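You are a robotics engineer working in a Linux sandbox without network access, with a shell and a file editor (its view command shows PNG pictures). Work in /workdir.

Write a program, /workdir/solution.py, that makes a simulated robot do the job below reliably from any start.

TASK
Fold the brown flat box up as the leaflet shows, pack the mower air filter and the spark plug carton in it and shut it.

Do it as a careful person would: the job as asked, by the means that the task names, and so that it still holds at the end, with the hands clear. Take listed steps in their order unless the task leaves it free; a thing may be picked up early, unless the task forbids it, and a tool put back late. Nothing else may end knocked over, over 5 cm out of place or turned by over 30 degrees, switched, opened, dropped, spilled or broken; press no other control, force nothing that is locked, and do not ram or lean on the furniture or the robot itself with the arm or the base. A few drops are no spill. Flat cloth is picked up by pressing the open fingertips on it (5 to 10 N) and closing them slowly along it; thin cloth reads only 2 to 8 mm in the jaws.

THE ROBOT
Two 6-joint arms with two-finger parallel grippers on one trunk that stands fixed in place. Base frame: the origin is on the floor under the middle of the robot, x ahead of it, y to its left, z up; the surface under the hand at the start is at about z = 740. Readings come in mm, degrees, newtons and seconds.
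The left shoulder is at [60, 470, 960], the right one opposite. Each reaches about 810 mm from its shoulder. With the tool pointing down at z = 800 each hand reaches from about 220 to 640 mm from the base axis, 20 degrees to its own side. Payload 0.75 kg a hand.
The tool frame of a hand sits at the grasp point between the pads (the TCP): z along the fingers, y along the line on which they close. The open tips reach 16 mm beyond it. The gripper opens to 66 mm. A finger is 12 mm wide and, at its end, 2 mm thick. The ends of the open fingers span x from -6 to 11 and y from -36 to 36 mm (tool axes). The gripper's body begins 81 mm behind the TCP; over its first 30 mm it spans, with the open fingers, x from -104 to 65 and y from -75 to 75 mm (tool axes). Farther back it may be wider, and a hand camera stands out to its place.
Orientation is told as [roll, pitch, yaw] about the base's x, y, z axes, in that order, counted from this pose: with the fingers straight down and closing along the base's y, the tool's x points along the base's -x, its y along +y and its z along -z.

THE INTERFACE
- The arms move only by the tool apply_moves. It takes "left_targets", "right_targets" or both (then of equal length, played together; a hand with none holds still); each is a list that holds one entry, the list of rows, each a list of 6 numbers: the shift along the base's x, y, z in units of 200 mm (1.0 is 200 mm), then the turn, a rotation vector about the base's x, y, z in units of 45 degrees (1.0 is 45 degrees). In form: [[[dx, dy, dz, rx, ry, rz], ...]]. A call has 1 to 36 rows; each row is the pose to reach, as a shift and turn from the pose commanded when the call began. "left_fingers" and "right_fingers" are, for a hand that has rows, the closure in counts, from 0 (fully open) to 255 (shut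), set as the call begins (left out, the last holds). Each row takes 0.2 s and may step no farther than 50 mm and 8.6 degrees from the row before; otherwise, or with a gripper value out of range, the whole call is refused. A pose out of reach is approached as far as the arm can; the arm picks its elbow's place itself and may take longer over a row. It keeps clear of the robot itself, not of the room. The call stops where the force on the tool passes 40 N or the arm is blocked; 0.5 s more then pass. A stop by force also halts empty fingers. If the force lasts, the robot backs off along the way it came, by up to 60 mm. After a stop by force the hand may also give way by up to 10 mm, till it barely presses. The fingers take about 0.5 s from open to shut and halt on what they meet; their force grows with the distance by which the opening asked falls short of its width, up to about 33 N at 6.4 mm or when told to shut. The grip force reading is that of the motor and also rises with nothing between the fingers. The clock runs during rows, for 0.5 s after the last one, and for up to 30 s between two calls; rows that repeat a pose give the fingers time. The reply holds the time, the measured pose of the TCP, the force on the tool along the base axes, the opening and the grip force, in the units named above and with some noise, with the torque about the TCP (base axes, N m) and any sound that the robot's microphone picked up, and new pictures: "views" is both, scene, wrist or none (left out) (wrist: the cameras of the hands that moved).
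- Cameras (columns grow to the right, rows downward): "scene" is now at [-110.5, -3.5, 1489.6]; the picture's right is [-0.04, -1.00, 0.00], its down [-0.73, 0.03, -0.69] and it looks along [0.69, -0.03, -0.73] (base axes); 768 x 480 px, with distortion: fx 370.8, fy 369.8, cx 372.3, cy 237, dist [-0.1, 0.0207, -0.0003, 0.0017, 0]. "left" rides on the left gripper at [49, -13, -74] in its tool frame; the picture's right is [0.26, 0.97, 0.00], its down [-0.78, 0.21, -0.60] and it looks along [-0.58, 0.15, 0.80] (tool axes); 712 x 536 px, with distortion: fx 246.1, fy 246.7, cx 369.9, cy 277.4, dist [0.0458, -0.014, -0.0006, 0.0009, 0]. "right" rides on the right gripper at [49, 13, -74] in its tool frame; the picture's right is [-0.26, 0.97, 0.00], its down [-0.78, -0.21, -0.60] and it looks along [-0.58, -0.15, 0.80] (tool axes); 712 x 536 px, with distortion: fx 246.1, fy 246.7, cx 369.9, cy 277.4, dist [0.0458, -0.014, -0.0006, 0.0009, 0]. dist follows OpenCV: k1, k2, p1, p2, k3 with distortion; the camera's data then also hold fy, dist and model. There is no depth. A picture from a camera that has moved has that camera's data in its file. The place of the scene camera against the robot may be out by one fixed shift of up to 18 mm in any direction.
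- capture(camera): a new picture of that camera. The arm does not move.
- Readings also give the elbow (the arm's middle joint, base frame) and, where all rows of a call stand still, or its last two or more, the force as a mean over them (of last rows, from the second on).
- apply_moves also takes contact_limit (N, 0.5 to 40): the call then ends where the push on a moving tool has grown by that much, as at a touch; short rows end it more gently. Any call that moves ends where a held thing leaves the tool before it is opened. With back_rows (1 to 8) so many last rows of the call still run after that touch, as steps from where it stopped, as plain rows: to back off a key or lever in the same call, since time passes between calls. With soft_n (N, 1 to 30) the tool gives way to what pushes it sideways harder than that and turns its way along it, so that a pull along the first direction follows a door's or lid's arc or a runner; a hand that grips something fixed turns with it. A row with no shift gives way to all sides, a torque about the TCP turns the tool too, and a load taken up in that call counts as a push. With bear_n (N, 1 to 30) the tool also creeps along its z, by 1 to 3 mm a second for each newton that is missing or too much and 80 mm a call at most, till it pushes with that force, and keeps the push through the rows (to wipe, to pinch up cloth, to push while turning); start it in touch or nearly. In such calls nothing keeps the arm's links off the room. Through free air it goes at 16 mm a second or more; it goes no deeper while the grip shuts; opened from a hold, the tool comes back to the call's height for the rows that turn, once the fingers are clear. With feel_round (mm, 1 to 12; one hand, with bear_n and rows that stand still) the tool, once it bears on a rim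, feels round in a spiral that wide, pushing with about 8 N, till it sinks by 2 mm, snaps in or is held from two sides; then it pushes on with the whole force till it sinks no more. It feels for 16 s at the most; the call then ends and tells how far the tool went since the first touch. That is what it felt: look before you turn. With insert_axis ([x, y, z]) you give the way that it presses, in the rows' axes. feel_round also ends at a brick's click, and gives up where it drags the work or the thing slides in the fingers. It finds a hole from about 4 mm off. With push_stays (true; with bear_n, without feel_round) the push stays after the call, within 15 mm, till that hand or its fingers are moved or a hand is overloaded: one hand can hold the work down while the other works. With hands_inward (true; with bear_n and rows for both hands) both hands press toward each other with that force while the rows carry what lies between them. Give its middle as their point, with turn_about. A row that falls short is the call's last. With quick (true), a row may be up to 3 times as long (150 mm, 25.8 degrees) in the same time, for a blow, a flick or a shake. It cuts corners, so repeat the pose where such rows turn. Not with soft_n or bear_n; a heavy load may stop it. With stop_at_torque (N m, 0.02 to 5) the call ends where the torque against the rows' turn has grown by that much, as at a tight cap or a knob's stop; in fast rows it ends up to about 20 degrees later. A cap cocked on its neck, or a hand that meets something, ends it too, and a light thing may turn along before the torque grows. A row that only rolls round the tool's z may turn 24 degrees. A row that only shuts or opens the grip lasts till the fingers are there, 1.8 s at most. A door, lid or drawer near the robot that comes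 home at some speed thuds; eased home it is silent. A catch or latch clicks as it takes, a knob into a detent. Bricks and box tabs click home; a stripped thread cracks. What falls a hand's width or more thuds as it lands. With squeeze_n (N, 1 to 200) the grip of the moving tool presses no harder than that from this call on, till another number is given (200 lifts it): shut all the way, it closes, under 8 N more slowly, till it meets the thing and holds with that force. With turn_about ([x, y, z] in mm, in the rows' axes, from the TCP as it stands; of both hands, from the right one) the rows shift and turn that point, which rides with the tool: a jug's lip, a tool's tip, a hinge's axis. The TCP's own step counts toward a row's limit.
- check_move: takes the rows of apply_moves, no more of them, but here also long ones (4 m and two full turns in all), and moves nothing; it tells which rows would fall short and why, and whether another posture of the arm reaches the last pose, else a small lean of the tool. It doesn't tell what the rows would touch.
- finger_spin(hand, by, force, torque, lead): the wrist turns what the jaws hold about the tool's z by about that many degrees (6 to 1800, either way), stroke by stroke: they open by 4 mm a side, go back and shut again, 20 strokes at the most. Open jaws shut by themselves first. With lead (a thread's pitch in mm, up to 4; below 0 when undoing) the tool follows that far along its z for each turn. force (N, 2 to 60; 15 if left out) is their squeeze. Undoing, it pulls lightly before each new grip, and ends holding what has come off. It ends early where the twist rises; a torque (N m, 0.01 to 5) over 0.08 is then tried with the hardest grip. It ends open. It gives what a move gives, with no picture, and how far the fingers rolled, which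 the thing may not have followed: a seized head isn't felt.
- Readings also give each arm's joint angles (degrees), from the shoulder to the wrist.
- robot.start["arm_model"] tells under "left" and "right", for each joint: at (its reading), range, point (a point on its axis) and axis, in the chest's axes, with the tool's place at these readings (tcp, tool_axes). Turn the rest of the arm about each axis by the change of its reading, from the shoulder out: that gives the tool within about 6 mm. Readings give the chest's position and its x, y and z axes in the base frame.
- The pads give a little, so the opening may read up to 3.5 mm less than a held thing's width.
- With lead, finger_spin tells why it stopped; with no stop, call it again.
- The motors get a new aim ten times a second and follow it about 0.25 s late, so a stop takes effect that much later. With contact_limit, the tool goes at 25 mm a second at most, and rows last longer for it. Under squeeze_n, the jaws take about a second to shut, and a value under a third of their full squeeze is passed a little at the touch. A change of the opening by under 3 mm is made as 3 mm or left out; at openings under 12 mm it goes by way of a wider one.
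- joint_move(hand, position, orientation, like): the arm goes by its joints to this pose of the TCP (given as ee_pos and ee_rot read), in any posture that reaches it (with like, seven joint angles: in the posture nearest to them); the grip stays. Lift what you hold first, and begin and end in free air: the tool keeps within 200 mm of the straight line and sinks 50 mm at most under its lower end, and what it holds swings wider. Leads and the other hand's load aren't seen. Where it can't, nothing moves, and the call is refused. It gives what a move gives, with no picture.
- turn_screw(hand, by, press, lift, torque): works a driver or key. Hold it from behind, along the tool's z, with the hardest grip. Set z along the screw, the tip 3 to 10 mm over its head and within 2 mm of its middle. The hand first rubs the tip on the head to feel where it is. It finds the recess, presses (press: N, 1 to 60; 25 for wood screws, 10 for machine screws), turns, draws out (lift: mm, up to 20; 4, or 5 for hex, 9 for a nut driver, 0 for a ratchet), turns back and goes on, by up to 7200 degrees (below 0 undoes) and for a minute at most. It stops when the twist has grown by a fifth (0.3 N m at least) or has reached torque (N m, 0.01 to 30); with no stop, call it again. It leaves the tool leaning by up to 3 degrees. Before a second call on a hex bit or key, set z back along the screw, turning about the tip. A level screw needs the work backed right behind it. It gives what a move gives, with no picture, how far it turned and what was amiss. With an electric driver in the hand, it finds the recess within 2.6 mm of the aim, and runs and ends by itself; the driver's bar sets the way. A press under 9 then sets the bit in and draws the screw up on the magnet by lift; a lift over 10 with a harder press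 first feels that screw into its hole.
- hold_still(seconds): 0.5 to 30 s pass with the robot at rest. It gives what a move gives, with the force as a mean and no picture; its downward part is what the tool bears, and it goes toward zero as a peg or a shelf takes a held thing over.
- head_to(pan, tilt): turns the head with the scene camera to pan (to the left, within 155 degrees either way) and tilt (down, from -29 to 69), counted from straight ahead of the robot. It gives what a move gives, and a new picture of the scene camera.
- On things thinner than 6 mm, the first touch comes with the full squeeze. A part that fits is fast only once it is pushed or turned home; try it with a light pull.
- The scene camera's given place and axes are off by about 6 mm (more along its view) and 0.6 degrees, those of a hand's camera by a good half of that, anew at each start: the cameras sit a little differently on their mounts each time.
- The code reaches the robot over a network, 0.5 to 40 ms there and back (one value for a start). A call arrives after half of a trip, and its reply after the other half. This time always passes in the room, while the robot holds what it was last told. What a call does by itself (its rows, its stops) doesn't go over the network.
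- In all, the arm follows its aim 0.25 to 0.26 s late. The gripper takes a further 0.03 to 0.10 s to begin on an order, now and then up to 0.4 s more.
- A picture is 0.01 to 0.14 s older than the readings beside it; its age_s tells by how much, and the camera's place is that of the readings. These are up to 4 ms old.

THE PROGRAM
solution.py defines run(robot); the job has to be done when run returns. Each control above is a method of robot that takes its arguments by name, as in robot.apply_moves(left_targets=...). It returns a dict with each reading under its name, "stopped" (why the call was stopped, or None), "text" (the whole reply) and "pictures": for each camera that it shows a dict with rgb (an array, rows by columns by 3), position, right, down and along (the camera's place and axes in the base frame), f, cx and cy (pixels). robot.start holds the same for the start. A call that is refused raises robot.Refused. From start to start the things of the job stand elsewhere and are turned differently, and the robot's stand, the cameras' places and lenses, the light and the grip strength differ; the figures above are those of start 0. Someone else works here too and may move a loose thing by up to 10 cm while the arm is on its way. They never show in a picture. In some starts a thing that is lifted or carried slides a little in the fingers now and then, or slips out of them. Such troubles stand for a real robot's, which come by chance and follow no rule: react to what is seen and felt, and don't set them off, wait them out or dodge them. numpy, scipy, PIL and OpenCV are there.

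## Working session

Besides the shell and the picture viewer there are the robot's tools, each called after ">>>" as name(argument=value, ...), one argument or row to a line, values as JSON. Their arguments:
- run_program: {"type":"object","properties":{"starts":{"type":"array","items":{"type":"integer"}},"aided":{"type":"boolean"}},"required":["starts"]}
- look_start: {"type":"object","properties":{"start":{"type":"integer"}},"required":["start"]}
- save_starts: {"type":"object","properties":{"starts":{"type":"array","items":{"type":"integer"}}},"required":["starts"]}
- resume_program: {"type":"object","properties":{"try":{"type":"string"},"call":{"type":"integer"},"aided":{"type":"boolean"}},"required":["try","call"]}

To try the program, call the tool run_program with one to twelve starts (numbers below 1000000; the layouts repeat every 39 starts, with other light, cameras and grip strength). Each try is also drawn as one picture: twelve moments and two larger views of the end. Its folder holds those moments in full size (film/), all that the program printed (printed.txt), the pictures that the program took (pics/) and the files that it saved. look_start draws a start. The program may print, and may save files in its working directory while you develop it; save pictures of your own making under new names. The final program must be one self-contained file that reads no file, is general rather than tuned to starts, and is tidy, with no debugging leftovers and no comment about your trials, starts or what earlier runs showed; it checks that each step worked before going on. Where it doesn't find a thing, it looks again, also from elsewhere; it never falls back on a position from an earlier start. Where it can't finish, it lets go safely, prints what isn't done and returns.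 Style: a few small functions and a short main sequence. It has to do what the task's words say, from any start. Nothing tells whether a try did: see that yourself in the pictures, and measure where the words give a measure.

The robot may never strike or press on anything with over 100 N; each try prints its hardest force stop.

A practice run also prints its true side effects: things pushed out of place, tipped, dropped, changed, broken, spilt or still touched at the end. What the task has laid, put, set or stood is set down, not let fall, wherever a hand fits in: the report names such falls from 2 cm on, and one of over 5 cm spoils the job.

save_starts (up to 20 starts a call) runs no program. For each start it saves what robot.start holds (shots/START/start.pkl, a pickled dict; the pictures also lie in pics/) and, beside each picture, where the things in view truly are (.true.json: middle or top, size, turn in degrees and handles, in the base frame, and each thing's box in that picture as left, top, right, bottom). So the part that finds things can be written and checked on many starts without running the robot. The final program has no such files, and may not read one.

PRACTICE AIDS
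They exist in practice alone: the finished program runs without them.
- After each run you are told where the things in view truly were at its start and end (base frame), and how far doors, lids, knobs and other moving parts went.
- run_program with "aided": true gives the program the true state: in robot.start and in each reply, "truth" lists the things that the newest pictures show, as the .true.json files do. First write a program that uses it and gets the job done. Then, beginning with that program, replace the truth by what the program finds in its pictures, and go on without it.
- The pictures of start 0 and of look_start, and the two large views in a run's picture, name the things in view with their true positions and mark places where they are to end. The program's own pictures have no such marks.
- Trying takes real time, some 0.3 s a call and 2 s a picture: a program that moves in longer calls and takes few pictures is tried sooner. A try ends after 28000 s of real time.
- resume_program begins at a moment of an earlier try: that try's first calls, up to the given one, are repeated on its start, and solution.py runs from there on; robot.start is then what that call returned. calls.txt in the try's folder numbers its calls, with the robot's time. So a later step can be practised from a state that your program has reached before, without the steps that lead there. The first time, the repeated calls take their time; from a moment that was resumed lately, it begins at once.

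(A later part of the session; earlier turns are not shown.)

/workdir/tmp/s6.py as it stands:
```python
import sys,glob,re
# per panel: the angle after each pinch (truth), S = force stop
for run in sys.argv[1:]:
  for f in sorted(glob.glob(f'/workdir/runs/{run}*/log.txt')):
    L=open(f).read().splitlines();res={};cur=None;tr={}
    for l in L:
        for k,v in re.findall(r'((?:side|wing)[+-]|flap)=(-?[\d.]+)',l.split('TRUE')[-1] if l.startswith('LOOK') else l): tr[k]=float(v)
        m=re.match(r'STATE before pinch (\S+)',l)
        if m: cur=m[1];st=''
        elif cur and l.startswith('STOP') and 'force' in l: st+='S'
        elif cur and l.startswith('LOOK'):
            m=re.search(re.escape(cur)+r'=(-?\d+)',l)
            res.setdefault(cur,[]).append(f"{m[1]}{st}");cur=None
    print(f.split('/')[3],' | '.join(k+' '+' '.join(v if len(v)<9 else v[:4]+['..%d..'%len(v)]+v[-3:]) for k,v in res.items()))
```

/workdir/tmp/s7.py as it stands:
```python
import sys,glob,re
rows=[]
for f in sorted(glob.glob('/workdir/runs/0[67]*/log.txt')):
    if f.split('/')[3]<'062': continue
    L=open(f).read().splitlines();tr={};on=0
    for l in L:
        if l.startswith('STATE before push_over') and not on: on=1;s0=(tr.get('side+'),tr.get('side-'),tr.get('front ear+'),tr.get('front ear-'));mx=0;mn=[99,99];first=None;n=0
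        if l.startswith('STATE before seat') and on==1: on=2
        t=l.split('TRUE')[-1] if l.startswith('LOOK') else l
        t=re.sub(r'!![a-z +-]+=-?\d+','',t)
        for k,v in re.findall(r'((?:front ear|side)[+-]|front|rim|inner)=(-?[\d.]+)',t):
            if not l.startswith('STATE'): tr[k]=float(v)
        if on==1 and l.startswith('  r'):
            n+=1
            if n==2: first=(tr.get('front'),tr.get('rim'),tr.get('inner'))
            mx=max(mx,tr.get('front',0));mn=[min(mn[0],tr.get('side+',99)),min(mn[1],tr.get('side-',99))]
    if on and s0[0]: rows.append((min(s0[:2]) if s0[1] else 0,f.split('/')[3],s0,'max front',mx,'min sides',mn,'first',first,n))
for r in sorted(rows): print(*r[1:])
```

>>> run_program(
  starts=[200,102,113,157,162,224],
  aided=true,
)

```text
start 200: the program ran to its end; ended at 856 s after 404 calls; force stops 0; side effects: none; picture: runs/077_start200/film.png
truly, at the start (base frame, mm): brown flat box middle [342.0, 196.0, 741.0], turned 29.0 degrees; mower air filter middle [410.0, -107.0, 750.0], turned -73.0 degrees; brown flat box inside top [342.0, 197.0, 743.0], turned 29.0 degrees; spark plug carton middle [297.0, -127.0, 751.0], turned -179.0 degrees; brown flat box right side middle [444.0, 252.0, 741.0], turned to 0.0 degrees (shut 90.0, open 0.0); brown flat box right back ear middle [393.0, 344.0, 741.0], turned to 0.0 degrees (shut 90.0, open 0.0); brown flat box right front ear middle [496.0, 158.0, 741.0], turned to -0.0 degrees (shut 90.0, open 0.0); brown flat box back wall middle [291.0, 289.0, 741.0], turned to -0.0 degrees (shut 90.0, open 0.0); brown flat box left front ear middle [293.0, 45.0, 741.0], turned to -0.0 degrees (shut 90.0, open 0.0); brown flat box right lid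 wing middle [333.0, 431.0, 741.0], turned to 0.0 degrees (shut 90.0, open 0.0); leaflet middle [640.0, 102.0, 873.0], turned -94.0 degrees; brown flat box inner wall middle [421.0, 54.0, 741.0], turned to 0.0 degrees (shut 90.0, open 0.0); brown flat box front wall middle [394.0, 103.0, 741.0], turned to -0.0 degrees (shut 90.0, open 0.0); brown flat box wall top middle [407.0, 78.0, 741.0], turned to -0.0 degrees (shut 90.0, open 0.0); brown flat box lid middle [242.0, 377.0, 741.0], turned to 0.0 degrees (shut 90.0, open 0.0); brown flat box left side middle [241.0, 139.0, 741.0], turned to 0.0 degrees (shut 90.0, open 0.0)
truly, at the end (base frame, mm): brown flat box middle [303.0, 90.0, 742.0], turned -1.0 degrees; mower air filter middle [480.0, -338.0, 750.0], turned -90.0 degrees; brown flat box inside top [303.0, 92.0, 743.0], turned -1.0 degrees; spark plug carton middle [369.0, -354.0, 751.0], turned 90.0 degrees; brown flat box lid flap middle [309.0, 394.0, 742.0], turned to 0.2 degrees (shut 90.0, open 0.0); brown flat box lid middle [307.0, 297.0, 741.0], turned to 0.3 degrees (shut 90.0, open 0.0); brown flat box right lid wing middle [413.0, 299.0, 742.0], turned to 0.2 degrees (shut 90.0, open 0.0); brown flat box right back ear middle [369.0, 167.0, 767.0], turned to 89.5 degrees (shut 90.0, open 0.0); brown flat box back wall middle [305.0, 196.0, 742.0], turned to -0.4 degrees (shut 90.0, open 0.0); brown flat box left back ear middle [240.0, 170.0, 767.0], turned to 89.5 degrees (shut 90.0, open 0.0); brown flat box right side middle [395.0, 88.0, 766.0], turned to 88.9 degrees (shut 90.0, open 0.0); brown flat box left side middle [211.0, 92.0, 766.0], turned to 89.4 degrees (shut 90.0, open 0.0); brown flat box wall top middle [302.0, 12.0,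 791.0], turned to 84.4 degrees (shut 90.0, open 0.0)
truly, parts that move: brown flat box right side turns from 90 (shut) to 0 (open) degrees: 0 at the start, 0 to 140.5 on the way, 88.9 at the end; brown flat box right back ear turns from 90 (shut) to 0 (open) degrees: 0 at the start, -12.4 to 151.4 on the way, 89.5 at the end; brown flat box right front ear turns from 90 (shut) to 0 (open) degrees: -0 at the start, -12.5 to 145.3 on the way, 89.6 at the end; brown flat box back wall turns from 90 (shut) to 0 (open) degrees: -0 at the start, -1.3 to 0.4 on the way, -0.4 at the end; brown flat box left front ear turns from 90 (shut) to 0 (open) degrees: -0 at the start, -21.2 to 148.1 on the way, 89.6 at the end; brown flat box right lid wing turns from 90 (shut) to 0 (open) degrees: 0 at the start, 0 to 0.2 on the way, 0.2 at the end; brown flat box inner wall turns from 90 (shut) to 0 (open) degrees: 0 at the start, 0 to 106.6 on the way, 94.7 at the end; brown flat box front wall turns from 90 (shut) to 0 (open) degrees: -0 at the start, -1.2 to 92.2 on the way, 89.4 at the end
done

start 102: the program ran to its end; ended at 978 s after 483 calls; force stops 1, the hardest at 40 N; side effects: none; picture: runs/077_start102/film.png
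truly, at the start (base frame, mm): brown flat box middle [422.0, 206.0, 741.0], turned 17.0 degrees; mower air filter middle [500.0, -153.0, 750.0], turned 95.0 degrees; brown flat box inside top [422.0, 208.0, 743.0], turned 17.0 degrees; spark plug carton middle [314.0, -35.0, 751.0], turned -157.0 degrees; brown flat box back wall middle [391.0, 308.0, 741.0], turned to -0.0 degrees (shut 90.0, open 0.0); brown flat box left back ear middle [280.0, 273.0, 741.0], turned to 0.0 degrees (shut 90.0, open 0.0); brown flat box lid middle [361.0, 404.0, 741.0], turned to 0.0 degrees (shut 90.0, open 0.0); brown flat box right back ear middle [502.0, 342.0, 741.0], turned to 0.0 degrees (shut 90.0, open 0.0); brown flat box left front ear middle [344.0, 69.0, 741.0], turned to -0.0 degrees (shut 90.0, open 0.0); brown flat box left side middle [311.0, 172.0, 741.0], turned to 0.0 degrees (shut 90.0, open 0.0); brown flat box right side middle [533.0, 241.0, 741.0], turned to 0.0 degrees (shut 90.0, open 0.0); brown flat box left lid wing middle [259.0, 376.0, 741.0], turned to 0.0 degrees (shut 90.0, open 0.0); brown flat box right lid wing middle [461.0, 439.0, 741.0], turned to 0.0 degrees (shut 90.0, open 0.0); brown flat box inner wall middle [470.0, 52.0, 741.0], turned to 0.0 degrees (shut 90.0, open 0.0); brown flat box wall top middle [462.0, 78.0, 741.0], turned to -0.0 degrees (shut 90.0, open 0.0); brown flat box front wall middle [454.0, 105.0, 741.0], turned to -0.0 degrees (shut 90.0, open 0.0)
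truly, at the end (base frame, mm): brown flat box middle [308.0, 103.0, 742.0], turned 0.0 degrees; mower air filter middle [482.0, -339.0, 750.0], turned 89.0 degrees; brown flat box inside top [308.0, 105.0, 743.0], turned 0.0 degrees; spark plug carton middle [369.0, -337.0, 751.0], turned 90.0 degrees; brown flat box lid flap middle [306.0, 407.0, 742.0], turned to 0.0 degrees (shut 90.0, open 0.0); brown flat box lid middle [307.0, 311.0, 741.0], turned to 0.0 degrees (shut 90.0, open 0.0); brown flat box right lid wing middle [413.0, 314.0, 742.0], turned to 0.4 degrees (shut 90.0, open 0.0); brown flat box right back ear middle [372.0, 182.0, 767.0], turned to 90.3 degrees (shut 90.0, open 0.0); brown flat box back wall middle [307.0, 210.0, 742.0], turned to -0.0 degrees (shut 90.0, open 0.0); brown flat box left back ear middle [243.0, 181.0, 767.0], turned to 89.5 degrees (shut 90.0, open 0.0); brown flat box right side middle [400.0, 104.0, 766.0], turned to 88.8 degrees (shut 90.0, open 0.0); brown flat box left side middle [216.0, 103.0, 766.0], turned to 88.8 degrees (shut 90.0, open 0.0); brown flat box wall top middle [308.0, 25.0, 791.0], turned to 80.6 degrees (shut 90.0, open 0.0); brown flat box inner wall middle [308.0, 29.0, 767.0], turned to 98.5 degrees (shut 90.0, open 0.0); brown flat box right front ear middle [371.0, 25.0, 767.0], turned to 89.6 degrees (shut 90.0, open 0.0); brown flat box front wall middle [308.0, 22.0, 766.0], turned to 89.5 degrees (shut 90.0, open 0.0)
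truly, parts that move: brown flat box back wall turns from 90 (shut) to 0 (open) degrees: -0 at the start, -1.5 to 1.1 on the way, -0 at the end; brown flat box left back ear turns from 90 (shut) to 0 (open) degrees: 0 at the start, -17.3 to 155.1 on the way, 89.5 at the end; brown flat box lid turns from 90 (shut) to 0 (open) degrees: 0 at the start, -0.5 to 0.2 on the way, 0 at the end; brown flat box right back ear turns from 90 (shut) to 0 (open) degrees: 0 at the start, -7.2 to 152.7 on the way, 90.3 at the end; brown flat box left front ear turns from 90 (shut) to 0 (open) degrees: -0 at the start, -17.4 to 147.1 on the way, 89.6 at the end; brown flat box left side turns from 90 (shut) to 0 (open) degrees: 0 at the start, 0 to 142.2 on the way, 88.8 at the end; brown flat box right side turns from 90 (shut) to 0 (open) degrees: 0 at the start, 0 to 138 on the way, 88.8 at the end; brown flat box left lid wing turns from 90 (shut) to 0 (open) degrees: 0 at the start, 0 to 0.2 on the way, 0.1 at the end
done

start 113: the program ran to its end; ended at 2014 s after 982 calls; force stops 2, the hardest at 42 N; side effects: none; picture: runs/077_start113/film.png
truly, at the start (base frame, mm): brown flat box middle [399.0, 118.0, 741.0], turned -10.0 degrees; mower air filter middle [489.0, -144.0, 750.0], turned -6.0 degrees; brown flat box inside top [399.0, 119.0, 743.0], turned -10.0 degrees; spark plug carton middle [402.0, -239.0, 751.0], turned 9.0 degrees; brown flat box left side middle [285.0, 137.0, 741.0], turned to 0.0 degrees (shut 90.0, open 0.0); brown flat box left front ear middle [266.0, 32.0, 741.0], turned to -0.0 degrees (shut 90.0, open 0.0); brown flat box front wall middle [381.0, 13.0, 741.0], turned to -0.0 degrees (shut 90.0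, open 0.0); brown flat box inner wall middle [371.0, -42.0, 741.0], turned to 0.0 degrees (shut 90.0, open 0.0); brown flat box left back ear middle [303.0, 242.0, 741.0], turned to 0.0 degrees (shut 90.0, open 0.0); brown flat box back wall middle [417.0, 222.0, 741.0], turned to -0.0 degrees (shut 90.0, open 0.0); brown flat box wall top middle [376.0, -15.0, 741.0], turned to -0.0 degrees (shut 90.0, open 0.0); brown flat box right side middle [513.0, 98.0, 741.0], turned to 0.0 degrees (shut 90.0, open 0.0); brown flat box right front ear middle [495.0, -8.0, 741.0], turned to -0.0 degrees (shut 90.0, open 0.0); brown flat box right back ear middle [531.0, 202.0, 741.0], turned to 0.0 degrees (shut 90.0, open 0.0); brown flat box left lid wing middle [331.0, 343.0, 741.0], turned to 0.0 degrees (shut 90.0, open 0.0); brown flat box lid middle [435.0, 322.0, 741.0], turned to 0.0 degrees (shut 90.0, open 0.0)
truly, at the end (base frame, mm): brown flat box middle [311.0, 82.0, 742.0], turned 1.0 degrees; mower air filter middle [293.0, -334.0, 750.0], turned 92.0 degrees; brown flat box inside top [311.0, 84.0, 743.0], turned 1.0 degrees; spark plug carton middle [487.0, -324.0, 751.0], turned -89.0 degrees; brown flat box lid flap middle [306.0, 386.0, 742.0], turned to 0.0 degrees (shut 90.0, open 0.0); brown flat box lid middle [308.0, 289.0, 741.0], turned to 0.2 degrees (shut 90.0, open 0.0); brown flat box right lid wing middle [414.0, 294.0, 742.0], turned to 0.4 degrees (shut 90.0, open 0.0); brown flat box left lid wing middle [202.0, 291.0, 742.0], turned to 0.2 degrees (shut 90.0, open 0.0); brown flat box right back ear middle [383.0, 162.0, 773.0], turned to 89.2 degrees (shut 90.0, open 0.0); brown flat box back wall middle [310.0, 188.0, 742.0], turned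 to -0.2 degrees (shut 90.0, open 0.0); brown flat box left back ear middle [235.0, 159.0, 775.0], turned to 89.5 degrees (shut 90.0, open 0.0); brown flat box right side middle [410.0, 84.0, 765.0], turned to 72.5 degrees (shut 90.0, open 0.0); brown flat box left side middle [211.0, 81.0, 764.0], turned to 68.3 degrees (shut 90.0, open 0.0); leaflet middle [682.0, 228.0, 873.0], turned -94.0 degrees; brown flat box wall top middle [313.0, -42.0, 758.0], turned to 154.9 degrees (shut 90.0, open 0.0)
truly, parts that move: brown flat box left side turns from 90 (shut) to 0 (open) degrees: 0 at the start, 0 to 142.6 on the way, 68.3 at the end; brown flat box left front ear turns from 90 (shut) to 0 (open) degrees: -0 at the start, -17.8 to 171.4 on the way, 101.5 at the end; brown flat box front wall turns from 90 (shut) to 0 (open) degrees: -0 at the start, -1.8 to 116.8 on the way, 19 at the end; brown flat box inner wall turns from 90 (shut) to 0 (open) degrees: 0 at the start, -7.2 to 25.4 on the way, 22.2 at the end; brown flat box left back ear turns from 90 (shut) to 0 (open) degrees: 0 at the start, -17.8 to 154 on the way, 89.5 at the end; brown flat box back wall turns from 90 (shut) to 0 (open) degrees: -0 at the start, -1 to 1.3 on the way, -0.2 at the end; brown flat box wall top turns from 90 (shut) to 0 (open) degrees: -0 at the start, -0.1 to 158.6 on the way, 154.9 at the end; brown flat box right side turns from 90 (shut) to 0 (open) degrees: 0 at the start, 0 to 138.6 on the way, 72.5 at the end
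FAILED Trouble("the inner wall's tabs do not click home")

start 157: the program ran to its end; ended at 945 s after 460 calls; force stops 0; side effects: none; picture: runs/077_start157/film.png
truly, at the start (base frame, mm): brown flat box middle [383.0, 195.0, 741.0], turned 2.0 degrees; mower air filter middle [464.0, -156.0, 750.0], turned 149.0 degrees; brown flat box inside top [383.0, 197.0, 743.0], turned 2.0 degrees; spark plug carton middle [269.0, -52.0, 751.0], turned 90.0 degrees; brown flat box back wall middle [379.0, 302.0, 741.0], turned to -0.0 degrees (shut 90.0, open 0.0); brown flat box left back ear middle [263.0, 297.0, 741.0], turned to 0.0 degrees (shut 90.0, open 0.0); brown flat box lid middle [376.0, 403.0, 741.0], turned to 0.0 degrees (shut 90.0, open 0.0); brown flat box left side middle [267.0, 191.0, 741.0], turned to 0.0 degrees (shut 90.0, open 0.0); brown flat box left lid wing middle [270.0, 402.0, 741.0], turned to 0.0 degrees (shut 90.0, open 0.0); brown flat box right back ear middle [495.0, 305.0, 741.0], turned to 0.0 degrees (shut 90.0, open 0.0); brown flat box right side middle [499.0, 200.0, 741.0], turned to 0.0 degrees (shut 90.0, open 0.0); brown flat box right lid wing middle [481.0, 410.0, 741.0], turned to 0.0 degrees (shut 90.0, open 0.0); brown flat box front wall middle [387.0, 89.0, 741.0], turned to -0.0 degrees (shut 90.0, open 0.0); brown flat box lid flap middle [372.0, 499.0, 741.0], turned to 0.0 degrees (shut 90.0, open 0.0); brown flat box left front ear middle [271.0, 84.0, 741.0], turned to -0.0 degrees (shut 90.0, open 0.0); brown flat box wall top middle [388.0, 61.0, 741.0], turned to -0.0 degrees (shut 90.0, open 0.0)
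truly, at the end (base frame, mm): brown flat box middle [311.0, 100.0, 742.0], turned 0.0 degrees; mower air filter middle [484.0, -333.0, 750.0], turned 91.0 degrees; brown flat box inside top [311.0, 102.0, 743.0], turned 0.0 degrees; spark plug carton middle [372.0, -332.0, 751.0], turned -90.0 degrees; brown flat box lid flap middle [309.0, 404.0, 742.0], turned to 0.0 degrees (shut 90.0, open 0.0); brown flat box lid middle [309.0, 307.0, 741.0], turned to 0.1 degrees (shut 90.0, open 0.0); brown flat box right lid wing middle [415.0, 311.0, 742.0], turned to 0.1 degrees (shut 90.0, open 0.0); brown flat box left lid wing middle [204.0, 310.0, 742.0], turned to 0.0 degrees (shut 90.0, open 0.0); brown flat box right back ear middle [375.0, 179.0, 767.0], turned to 89.6 degrees (shut 90.0, open 0.0); brown flat box back wall middle [310.0, 206.0, 742.0], turned to -0.1 degrees (shut 90.0, open 0.0); brown flat box left back ear middle [246.0, 178.0, 767.0], turned to 89.7 degrees (shut 90.0, open 0.0); brown flat box right side middle [403.0, 101.0, 766.0], turned to 88.8 degrees (shut 90.0, open 0.0); brown flat box left side middle [219.0, 100.0, 766.0], turned to 88.8 degrees (shut 90.0, open 0.0); brown flat box wall top middle [311.0, 22.0, 791.0], turned to 80.1 degrees (shut 90.0, open 0.0); brown flat box inner wall middle [311.0, 25.0, 768.0], turned to 98.9 degrees (shut 90.0, open 0.0)
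truly, parts that move: brown flat box back wall turns from 90 (shut) to 0 (open) degrees: -0 at the start, -1.3 to 0.6 on the way, -0.1 at the end; brown flat box left back ear turns from 90 (shut) to 0 (open) degrees: 0 at the start, -21.9 to 155.7 on the way, 89.7 at the end; brown flat box lid turns from 90 (shut) to 0 (open) degrees: 0 at the start, -0.4 to 0.2 on the way, 0.1 at the end; brown flat box left side turns from 90 (shut) to 0 (open) degrees: 0 at the start, 0 to 144.1 on the way, 88.8 at the end; brown flat box left lid wing turns from 90 (shut) to 0 (open) degrees: 0 at the start, 0 to 0 on the way, 0 at the end; brown flat box right back ear turns from 90 (shut) to 0 (open) degrees: 0 at the start, -7.5 to 151.9 on the way, 89.6 at the end; brown flat box right side turns from 90 (shut) to 0 (open) degrees: 0 at the start, 0 to 138.2 on the way, 88.8 at the end; brown flat box right lid wing turns from 90 (shut) to 0 (open) degrees: 0 at the start, 0 to 0.1 on the way, 0.1 at the end
done

start 162: the program ran to its end; ended at 894 s after 438 calls; force stops 0; side effects: none; picture: runs/077_start162/film.png
truly, at the start (base frame, mm): brown flat box middle [339.0, 129.0, 741.0], turned 35.0 degrees; mower air filter middle [542.0, -98.0, 750.0], turned -34.0 degrees; brown flat box inside top [338.0, 130.0, 743.0], turned 35.0 degrees; spark plug carton middle [369.0, -225.0, 751.0], turned 145.0 degrees; brown flat box left side middle [244.0, 62.0, 741.0], turned to 0.0 degrees (shut 90.0, open 0.0); brown flat box left front ear middle [306.0, -26.0, 741.0], turned to -0.0 degrees (shut 90.0, open 0.0); brown flat box front wall middle [400.0, 42.0, 741.0], turned to -0.0 degrees (shut 90.0, open 0.0); brown flat box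 left back ear middle [183.0, 148.0, 741.0], turned to 0.0 degrees (shut 90.0, open 0.0); brown flat box wall top middle [416.0, 19.0, 741.0], turned to -0.0 degrees (shut 90.0, open 0.0); brown flat box back wall middle [277.0, 216.0, 741.0], turned to -0.0 degrees (shut 90.0, open 0.0); brown flat box inner wall middle [432.0, -3.0, 741.0], turned to -0.0 degrees (shut 90.0, open 0.0); brown flat box right side middle [433.0, 196.0, 741.0], turned to 0.0 degrees (shut 90.0, open 0.0); brown flat box right front ear middle [495.0, 108.0, 741.0], turned to -0.0 degrees (shut 90.0, open 0.0); brown flat box right back ear middle [372.0, 282.0, 741.0], turned to 0.0 degrees (shut 90.0, open 0.0); brown flat box left lid wing middle [131.0, 239.0, 741.0], turned to 0.0 degrees (shut 90.0, open 0.0); brown flat box lid middle [219.0, 298.0, 741.0], turned to -0.0 degrees (shut 90.0, open 0.0)
truly, at the end (base frame, mm): brown flat box middle [315.0, 96.0, 742.0], turned 1.0 degrees; mower air filter middle [484.0, -335.0, 750.0], turned -89.0 degrees; brown flat box inside top [315.0, 98.0, 743.0], turned 1.0 degrees; spark plug carton middle [294.0, -334.0, 751.0], turned 91.0 degrees; brown flat box lid flap middle [311.0, 400.0, 742.0], turned to 0.1 degrees (shut 90.0, open 0.0); brown flat box lid middle [312.0, 304.0, 741.0], turned to 0.0 degrees (shut 90.0, open 0.0); brown flat box right lid wing middle [418.0, 308.0, 742.0], turned to 0.1 degrees (shut 90.0, open 0.0); brown flat box left lid wing middle [206.0, 305.0, 742.0], turned to 0.1 degrees (shut 90.0, open 0.0); brown flat box right back ear middle [378.0, 176.0, 767.0], turned to 89.3 degrees (shut 90.0, open 0.0); brown flat box back wall middle [313.0, 203.0, 742.0], turned to -0.0 degrees (shut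 90.0, open 0.0); brown flat box left back ear middle [250.0, 174.0, 766.0], turned to 89.8 degrees (shut 90.0, open 0.0); brown flat box right side middle [407.0, 98.0, 766.0], turned to 88.8 degrees (shut 90.0, open 0.0); brown flat box left side middle [223.0, 95.0, 766.0], turned to 89.5 degrees (shut 90.0, open 0.0); leaflet middle [663.0, 208.0, 873.0], turned -92.0 degrees; brown flat box wall top middle [316.0, 18.0, 791.0], turned to 80.1 degrees (shut 90.0, open 0.0); brown flat box inner wall middle [316.0, 22.0, 768.0], turned to 98.9 degrees (shut 90.0, open 0.0)
truly, parts that move: brown flat box left side turns from 90 (shut) to 0 (open) degrees: 0 at the start, 0 to 142.4 on the way, 89.5 at the end; brown flat box left front ear turns from 90 (shut) to 0 (open) degrees: -0 at the start, -17.3 to 146.5 on the way, 89.6 at the end; brown flat box front wall turns from 90 (shut) to 0 (open) degrees: -0 at the start, -1.3 to 93 on the way, 89.5 at the end; brown flat box left back ear turns from 90 (shut) to 0 (open) degrees: 0 at the start, -17.3 to 154.6 on the way, 89.8 at the end; brown flat box wall top turns from 90 (shut) to 0 (open) degrees: -0 at the start, -0.1 to 98.4 on the way, 80.1 at the end; brown flat box back wall turns from 90 (shut) to 0 (open) degrees: -0 at the start, -1.1 to 0.2 on the way, -0 at the end; brown flat box inner wall turns from 90 (shut) to 0 (open) degrees: -0 at the start, -0 to 107.7 on the way, 98.9 at the end; brown flat box right side turns from 90 (shut) to 0 (open) degrees: 0 at the start, 0 to 139.2 on the way, 88.8 at the end
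done

start 224: the program ran to its end; ended at 1044 s after 530 calls; force stops 2, the hardest at 40 N; side effects: none; picture: runs/077_start224/film.png
truly, at the start (base frame, mm): brown flat box middle [385.0, 104.0, 741.0], turned -33.0 degrees; mower air filter middle [467.0, -210.0, 750.0], turned 155.0 degrees; brown flat box inside top [386.0, 105.0, 743.0], turned -33.0 degrees; spark plug carton middle [309.0, -168.0, 751.0], turned -173.0 degrees; brown flat box left side middle [287.0, 167.0, 741.0], turned to 0.0 degrees (shut 90.0, open 0.0); brown flat box front wall middle [328.0, 14.0, 741.0], turned to -0.0 degrees (shut 90.0, open 0.0); brown flat box left front ear middle [229.0, 76.0, 741.0], turned to -0.0 degrees (shut 90.0, open 0.0); brown flat box back wall middle [442.0, 194.0, 741.0], turned to -0.0 degrees (shut 90.0, open 0.0); brown flat box left back ear middle [344.0, 256.0, 741.0], turned to 0.0 degrees (shut 90.0, open 0.0); brown flat box inner wall middle [298.0, -32.0, 741.0], turned to 0.0 degrees (shut 90.0, open 0.0); brown flat box wall top middle [313.0, -9.0, 741.0], turned to -0.0 degrees (shut 90.0, open 0.0); brown flat box right side middle [483.0, 41.0, 741.0], turned to 0.0 degrees (shut 90.0, open 0.0); brown flat box right front ear middle [425.0, -49.0, 741.0], turned to -0.0 degrees (shut 90.0, open 0.0); brown flat box right back ear middle [540.0, 131.0, 741.0], turned to 0.0 degrees (shut 90.0, open 0.0); brown flat box lid middle [497.0, 279.0, 741.0], turned to 0.0 degrees (shut 90.0, open 0.0); brown flat box left lid wing middle [409.0, 338.0, 741.0], turned to 0.0 degrees (shut 90.0, open 0.0)
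truly, at the end (base frame, mm): brown flat box middle [309.0, 98.0, 742.0], turned 0.0 degrees; mower air filter middle [535.0, -150.0, 750.0], turned 152.0 degrees; brown flat box inside top [309.0, 99.0, 743.0], turned 0.0 degrees; spark plug carton middle [481.0, -353.0, 751.0], turned 89.0 degrees; brown flat box lid flap middle [310.0, 401.0, 742.0], turned to 0.0 degrees (shut 90.0, open 0.0); brown flat box lid middle [310.0, 305.0, 741.0], turned to 0.1 degrees (shut 90.0, open 0.0); brown flat box right lid wing middle [415.0, 308.0, 742.0], turned to 0.1 degrees (shut 90.0, open 0.0); brown flat box left lid wing middle [204.0, 308.0, 742.0], turned to 0.2 degrees (shut 90.0, open 0.0); brown flat box right back ear middle [374.0, 176.0, 766.0], turned to 89.1 degrees (shut 90.0, open 0.0); brown flat box back wall middle [309.0, 204.0, 742.0], turned to -0.1 degrees (shut 90.0, open 0.0); brown flat box left back ear middle [245.0, 176.0, 766.0], turned to 90.0 degrees (shut 90.0, open 0.0); brown flat box right side middle [401.0, 97.0, 766.0], turned to 89.4 degrees (shut 90.0, open 0.0); brown flat box left side middle [218.0, 98.0, 766.0], turned to 89.7 degrees (shut 90.0, open 0.0); brown flat box wall top middle [309.0, 19.0, 791.0], turned to 80.3 degrees (shut 90.0, open 0.0); brown flat box inner wall middle [309.0, 23.0, 768.0], turned to 98.8 degrees (shut 90.0, open 0.0)
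truly, parts that move: brown flat box left side turns from 90 (shut) to 0 (open) degrees: 0 at the start, 0 to 144.2 on the way, 89.7 at the end; brown flat box front wall turns from 90 (shut) to 0 (open) degrees: -0 at the start, -1.3 to 92.2 on the way, 89.5 at the end; brown flat box left front ear turns from 90 (shut) to 0 (open) degrees: -0 at the start, -22.3 to 143.9 on the way, 89.6 at the end; brown flat box back wall turns from 90 (shut) to 0 (open) degrees: -0 at the start, -1.2 to 0.3 on the way, -0.1 at the end; brown flat box left back ear turns from 90 (shut) to 0 (open) degrees: 0 at the start, -22.3 to 153.2 on the way, 90 at the end; brown flat box inner wall turns from 90 (shut) to 0 (open) degrees: 0 at the start, 0 to 106.8 on the way, 98.8 at the end; brown flat box wall top turns from 90 (shut) to 0 (open) degrees: -0 at the start, -0.1 to 97.7 on the way, 80.3 at the end; brown flat box right side turns from 90 (shut) to 0 (open) degrees: 0 at the start, 0 to 140.4 on the way, 89.4 at the end
done
```

```bash
cd /workdir; python3 tmp/s6.py 077; python3 tmp/s7.py | grep 077; sed -n '/before fold_ears/,$p' runs/077_start113/log.txt | awk '/before raise_front/{c++} c>=1' | head -75 | cut -c1-230
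```

```text
077_start102 side+ 9 9S 27 71 78 82 | side- 10 27 72 80 82 84
077_start113 side+ 13 12S 27 65 80 82 | side- 9 30 65 80 81 84
077_start157 side+ 13 11 12 40 71 76 83 | side- 10 31 75 81 85
077_start162 side+ 0 6 25 71 80 83 | side- 9 25 72 80 84
077_start200 side+ 9 39 63 81 84 | side- 10 30 71 81 84
077_start224 side+ 4 17 41 71 80 84 | side- 3 11 8S 11S 30 73 79 85
077_start102 (80.5, 82.0, 86.5, 87.9) max front 93.5 min sides [79.9, 80.0] first (93.5, 13.6, 10.4) 12
077_start113 (80.8, 82.3, 86.6, 87.3) max front 116.8 min sides [52.5, 52.8] first (91.7, 10.3, 8.5) 14
077_start157 (81.7, 82.8, 88.2, 88.0) max front 92.8 min sides [81.7, 82.8] first (92.8, 14.0, 11.0) 13
077_start162 (82.6, 82.1, 86.8, 87.5) max front 93.0 min sides [81.9, 82.1] first (93.0, 14.6, 11.4) 12
077_start224 (82.8, 82.6, 85.8, 85.9) max front 91.8 min sides [82.8, 82.6] first (91.8, 11.3, 9.1) 13
077_start200 (83.0, 83.3, 86.8, 88.6) max front 92.0 min sides [82.4, 82.7] first (92.0, 12.3, 9.6) 13
STATE before raise_front  call 388 clock 820.9 real 919
  l [88. 20. 64.] [114.  20.  60.] e [ 1. -2.  3.] P 0 F [ 0. -2.  3.] w 27.0 t 824 
  l [82. 15. 31.] [108.  15.  28.] e [-0.  0. -1.] P 0 F [-4.  4.  2.] w 27.0 t 826 
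  l [94. 15. 30.] [96. 15. 30.] e [-0.  0. -1.] P 0 F [-3.  2.  2.] w 1.9 g 22 t 828 B[309, 100, 742]1
  r [  61. -207.    7.] [  61. -191.   26.] e [ 1. -0. -0.] P 0 F [-1. -1.  2.] w 24.1 t 835 B[310, 99, 741]1 side+=82.0
  l [93. 15. 57.] [95. 15. 56.] e [-1. -0. -2.] P 0 F [ 2. -2. -4.] w 1.9 g 22 t 837 B[309, 99, 757]1t7 side+=75.0
  r [  60. -171.    8.] [  61. -156.   26.] e [ 1. -2.  0.] P 0 F [-4. -4.  2.] w 24.1 t 839 B[310, 101, 757]1t7 front=2.0 rim=0.6
  l [91. 18. 30.] [94. 18. 29.] e [-3.  3. -1.] P 18 F [-1.  2. 17.] w 2.2 g 22 t 841 B[305, 103, 742]1 front=8.4 rim=4.2 inner=3.5 side+=80.4
  r [ 61. -78.  89.] [ 61. -62. 108.] e [ 1. -2. -1.] P 0 F [-5. -9.  2.] w 24.1 t 845 B[306, 103, 742]1 front=82.6 rim=7.6 inner=6.5 front ear+=87.9 side-=82.3 front ear-=88.2
  r [  61. -172.   96.] [  61. -157.  115.] e [1. 1. 1.] P 0 F [ 5.  5. -4.] w 24.1 t 859 B[306, 103, 741]1 front=47.5 rim=1.3 inner=1.4 side+=79.8 front ear+=86.6 front ear-=87.3
  l [93. 17. 30.] [95. 17. 29.] e [-2.  2. -1.] P 0 F [-5.  3.  4.] w 2.2 g 22 t 860 B[308, 101, 742]1 side+=80.8
  l [83. 15. 30.] [106.  15.  27.] e [-1.  0. -2.] P 0 F [-6.  4.  2.] w 24.1 t 861 
  l [ 88.  28. 109.] [112.  28. 106.] e [-1.  1. -2.] P 0 F [ 0.  0. -4.] w 24.1 t 863 
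  r [   2. -183.  146.] [   2. -160.  154.] e [ 2. -2. -0.] P 0 F [ 0. -2. -5.] w 24.1 t 866 
LOOK [50, 51] ok 307/3 178/0 [309.   98.1   0.1] front=48 | TRUE B[308, 101, 742]1  !!front ear+=87 cpu 1.3
STATE before slide_box 310 95 call 408 clock 866.2 real 975
  l [ 1. 33. 34.] e [ 1. -2.  1.] P 0 F [-3.  3.  4.] w 0.0 t 871 
  l [-1. 34.  9.] e [-1. -1. -0.] P 0 F [-3.  1.  4.] w 0.0 t 873 
  l [ 1. 33.  8.] e [ 1. -2.  5.] P 0 F [-4.  3.  9.] w 0.0 t 874 B[308, 100, 741]1
  l [ 2. 33.  8.] e [ 2. -2.  5.] P 20 F [ 1. -1. 20.] w 0.0 t 876 
  l [ 2. 33.  8.] e [ 2. -2.  5.] P 20 F [-2.  2. 23.] w 0.0 t 877 
  r [   1. -182.  144.] [   1. -160.  152.] e [ 1. -1. -2.] P 0 F [-4. -6. -1.] w 24.1 t 878 B[309, 100, 741]1
LOOK [52, 53] ok 231/5 160/9 [310.8  97.4   0.3]  | TRUE B[309, 100, 741]1  !!front ear+=86 cpu 0.3
STATE before push_over  call 416 clock 877.9 real 986
  r [   0. -215.    7.] [   0. -185.   50.] e [0. 0. 0.] P 0 F [-4. -2.  3.] w 52.9 t 883 
  r [  2. -89.  34.] [  2. -66.  82.] e [ 2. -0. -0.] P 0 F [-4. -6.  5.] w 52.9 t 887 front=91.7 rim=10.3 inner=8.5 front ear+=98.7 front ear-=100.7
  r [ -0. -92.  28.] [  0. -61.  66.] e [-0. -5. -8.] P 6 F [-0. -6.  0.] w 48.8 t 889 front=96.6 rim=16.2 inner=11.2 side+=79.3 front ear+=138.4 side-=76.2 front ear-=126.7
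  r [ -1. -90.  31.] [ -1. -52.  56.] e [-1. -3. -3.] P 10 F [-3. -6.  8.] w 45.9 t 891 front=95.6 rim=47.2 side+=77.3 front ear+=123.5 side-=74.4 front ear-=114.8
  r [ -0. -91.  33.] [ -0. -73.  86.] e [-0.  1. -1.] P 0 F [0. 2. 1.] w 55.5 t 894 front=80.9 rim=26.2 inner=3.4 front ear+=87.0 front ear-=87.3
  r [ -0. -85.  33.] [  0. -57.  81.] e [ 0. -0. -2.] P 0 F [-1. -3. -4.] w 55.5 t 896 front=91.7 front ear+=96.3 front ear-=97.6
  r [ -3. -89.  31.] [ -2. -59.  57.] e [-2. -3. -4.] P 10 F [-2. -3.  5.] w 39.6 t 898 front=93.8 rim=43.1 inner=7.4 front ear+=106.5 side-=75.8 front ear-=105.8
  r [ -3. -88.  33.] [ -3. -67.  51.] e [-3. -2. -1.] P 24 F [ 3.  4. 16.] w 27.4 g 6 t 900 rim=44.9 inner=6.0 front ear+=105.2 side-=76.5
  r [ -3. -92.  32.] [ -3. -53.  41.] e [-3. -7. -4.] P 12 F [ -8. -14.  12.] w 40.7 t 909 front=107.9 rim=67.6 inner=4.9 side+=66.3 front ear+=157.0 side-=66.4 front ear-=157.1
  r [ -3. -85.  33.] [ -3. -47.  33.] e [-3. -0.  1.] P 12 F [-4. -6. 10.] w 38.5 t 911 front=113.6 rim=85.5 side+=57.3 front ear+=163.5 side-=57.4 front ear-=163.5
  l [ 1. 36. 49.] e [ 2. -0.  1.] P 0 F [ 3. -2. -4.] w 0.0 t 913 front=114.2 side+=56.5 side-=56.7
  l [  3.  37. 114.] e [2. 1. 4.] P 0 F [ 0.  1. -4.] w 0.0 t 915 
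  l [ 27. 304. 244.] e [-0.  1.  0.] P 0 F [ 0. -1. -4.] w 0.0 t 921 side-=56.1
  r [ -1. -79.  29.] [ -1. -41.  29.] e [-1.  4. 10.] P 3 F [-2. -2.  9.] w 38.1 t 922 front=116.8 rim=84.1 side+=54.0 side-=54.2
  r [ -2. -83.  17.] [ -3. -44.  17.] e [-2.  1. -2.] P 10 F [-2. -4.  7.] w 38.9 t 924 B[308, 94, 741]1 rim=103.7 inner=6.9 side+=52.5 front ear+=171.4 side-=52.8 front ear-=171.4
  r [ -2. -81.  18.] [ -2. -52.  18.] e [-2.  2.  4.] P 3 F [ 5. 12.  3.] w 29.2 t 925 B[309, 90, 741]1 front=113.3 rim=109.1 side+=55.4 side-=55.6
  r [ -2. -81.  17.] [ -2. -52.  17.] e [-2.  2.  4.] P 10 F [ 4. 13.  9.] w 29.2 t 926 
STATE before seat_inner_wall  call 435 clock 926.0 real 1047
  r [  0. -84.  22.] [ -0. -65.  22.] e [-0.  3.  7.] P 3 F [3. 7. 6.] w 18.1 g 22 t 927 B[309, 93, 741]2 front=98.0 rim=136.2 inner=0.2 side+=61.3 front ear+=168.8 side-=64.8 front ear-=169.6
  r [  3. -83.  22.] [  3. -71.  24.] e [3. 1. 8.] P 4 F [ 3.  5. 10.] w 12.6 g 22 t 929 B[311, 100, 741]2 front=84.2 rim=150.1 side+=61.9 front ear+=163.4 front ear-=164.6
  r [  3. -84.  24.] [  3. -71.  23.] e [3. 0. 8.] P 4 F [ -4. -13.  10.] w 13.7 g 22 t 931 B[312, 101, 741]2 rim=154.6 inner=-4.3 side-=65.6
  r [  3. -83.  24.] [  3. -72.  26.] e [ 3.  1. 10.] P 4 F [3. 5. 9.] w 11.1 g 22 t 932 B[312, 102, 741]2 front=82.9 rim=153.7 inner=-2.4 front ear+=162.8
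  r [  3. -84.  25.] [  3. -71.  24.] e [3. 0. 9.] P 4 F [ -5. -12.  11.] w 12.6 g 22 t 934 B[312, 103, 741]2 rim=156.9 inner=-6.0
  r [  4. -82.  25.] [  4. -72.  27.] e [ 4.  1. 11.] P 4 F [2. 3. 8.] w 10.0 g 22 t 936 rim=155.4 inner=-4.0 front ear-=164.0
  r [  4. -83.  26.] [  4. -71.  25.] e [ 3.  1. 11.] P 4 F [ -4. -11.  11.] w 11.8 g 22 t 938 B[312, 104, 741]2 rim=158.0 inner=-7.0
  r [  4. -81.  27.] [  4. -72.  28.] e [ 4.  2. 12.] P 4 F [5. 5. 9.] w 9.2 g 21 t 939 front=82.2 rim=156.1 inner=-4.4
  r [  4. -82.  26.] [  4. -71.  26.] e [ 4.  1. 11.] P 4 F [ -5. -13.  13.] w 10.7 g 22 t 941 rim=158.4 inner=-7.0 side+=62.5
  r [  4. -81.  26.] [  4. -71.  26.] e [ 3.  2. 11.] P 25 F [ 2.  1. 33.] w 10.7 g 22 t 943 
  r [  4. -82.  26.] [  4. -71.  26.] e [ 4.  2. 11.] P 0 F [ -4. -11.   6.] w 10.7 g 22 t 947 B[312, 105, 741]2
  r [   2. -100.   22.] [  2. -60.  21.] e [-2. -4. -5.] P 0 F [-2. -4.  1.] w 39.6 t 948 B[312, 105, 742]2 front=81.6 rim=148.7 inner=4.2
  r [   0. -103.  109.] [  0. -64. 107.] e [ -3.  -9. -18.] P 0 F [-0. -1. -4.] w 39.6 t 951 
  r [   2. -186.  153.] [   1. -149.  167.] e [ 2.  2. 10.] P 0 F [ 5.  7. -0.] w 39.6 t 954 
LOOK [54, 55] ok 226/31 108/11 [323.7  98.7   3. ] front=89 rim=82 inner=97 side+=80 front ear+=90 side-=79 front ear-=90 | TRUE B[312, 105, 742]2  !!rim=149 !!front=82 !!inner=4 !!front ear-=164 !!front ear+=162 !!side-=66 !!side
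  r [ -2. -66.  81.] e [-2. -0.  0.] P 0 F [1. 0. 2.] w 0.0 t 958 
  r [ -1. -67.  56.] e [-1. -1. -1.] P 0 F [-4. -4.  2.] w 0.0 t 963 
  r [  0. -66.  52.] e [0. 0. 1.] P 0 F [-4. -4.  3.] w 0.0 t 964 
  r [ -4. -71.  39.] e [ -4.  -5. -12.] P 22 F [ 1.  0. 13.] w 0.0 t 966 front=79.9
  r [  1. -67.  93.] e [ 1. -1. -3.] P 0 F [ 2.  3. -5.] w 0.0 t 968 front=64.0 rim=92.1 inner=1.2 side+=64.7 front ear+=111.6 side-=68.0 front ear-=109.1
  r [   3. -168.  159.] e [3. 2. 8.] P 0 F [ 0.  0. -5.] w 0.0 t 971 
LOOK [56, 57] ok 207/51 151/12 [321.8 100.1   2.5] side+=79 side-=84 | TRUE B[312, 105, 742]2  !!rim=92 !!inner=1 !!front=64 !!front ear+=112 !!front ear-=109 !!side+=65 !!side-=68 cpu 1.5
  r [ 41. -66.  82.] e [-4. -0.  1.] P 0 F [0. 1. 3.] w 0.0 t 975 
  r [ 45. -67.  55.] e [ 0. -1. -2.] P 0 F [ 5.  4. -4.] w 0.0 t 981 B[313, 105, 742]2
  r [ 45. -67.  52.] e [-0. -1.  1.] P 0 F [-6. -5.  6.] w 0.0 t 982 B[313, 105, 741]2 rim=92.7 side+=65.7 front ear+=113.3 side-=69.1 front ear-=110.5
  r [ 44. -70.  44.] e [-1. -4. -7.] P 22 F [ 3.  3. 16.] w 0.0 t 984 B[313, 105, 742]2 front=59.0 rim=107.2 side+=80.6 front ear+=125.2 side-=83.1 front ear-=118.3
  r [ 43. -69.  89.] e [-2. -3. -7.] P 0 F [ 1.  1. -5.] w 0.0 t 986 B[312, 105, 742]2 front=57.3 rim=96.0 front ear+=101.7 front ear-=101.7
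  r [   4. -169.  160.] e [ 4.  1. 10.] P 0 F [ 5.  6. -1.] w 0.0 t 988 
LOOK [58, 59] ok 211/43 137/41 [317.1 102.6   1.7] side+=84 side-=79 | TRUE B[312, 105, 742]2  !!rim=96 !!inner=1 !!front=57 !!front ear+=102 !!front ear-=102 cpu 1.7
  r [-32. -68.  81.] e [-2. -2.  0.] P 0 F [1. 1. 2.] w 0.0 t 993 
  r [-30. -67.  56.] e [-0. -1. -1.] P 0 F [-3. -5.  2.] w 0.0 t 996 
  r [-29. -65.  54.] e [1. 1. 3.] P 0 F [-1. -2.  3.] w 0.0 t 997 B[313, 105, 742]2 front=57.9 rim=99.1
  r [-29. -70.  46.] e [ 0. -4. -5.] P 22 F [ 3.  3. 15.] w 0.0 t 999 B[312, 105, 742]2 front=52.5 rim=109.5 side+=86.1 front ear+=102.9 side-=86.7 front ear-=101.0
```

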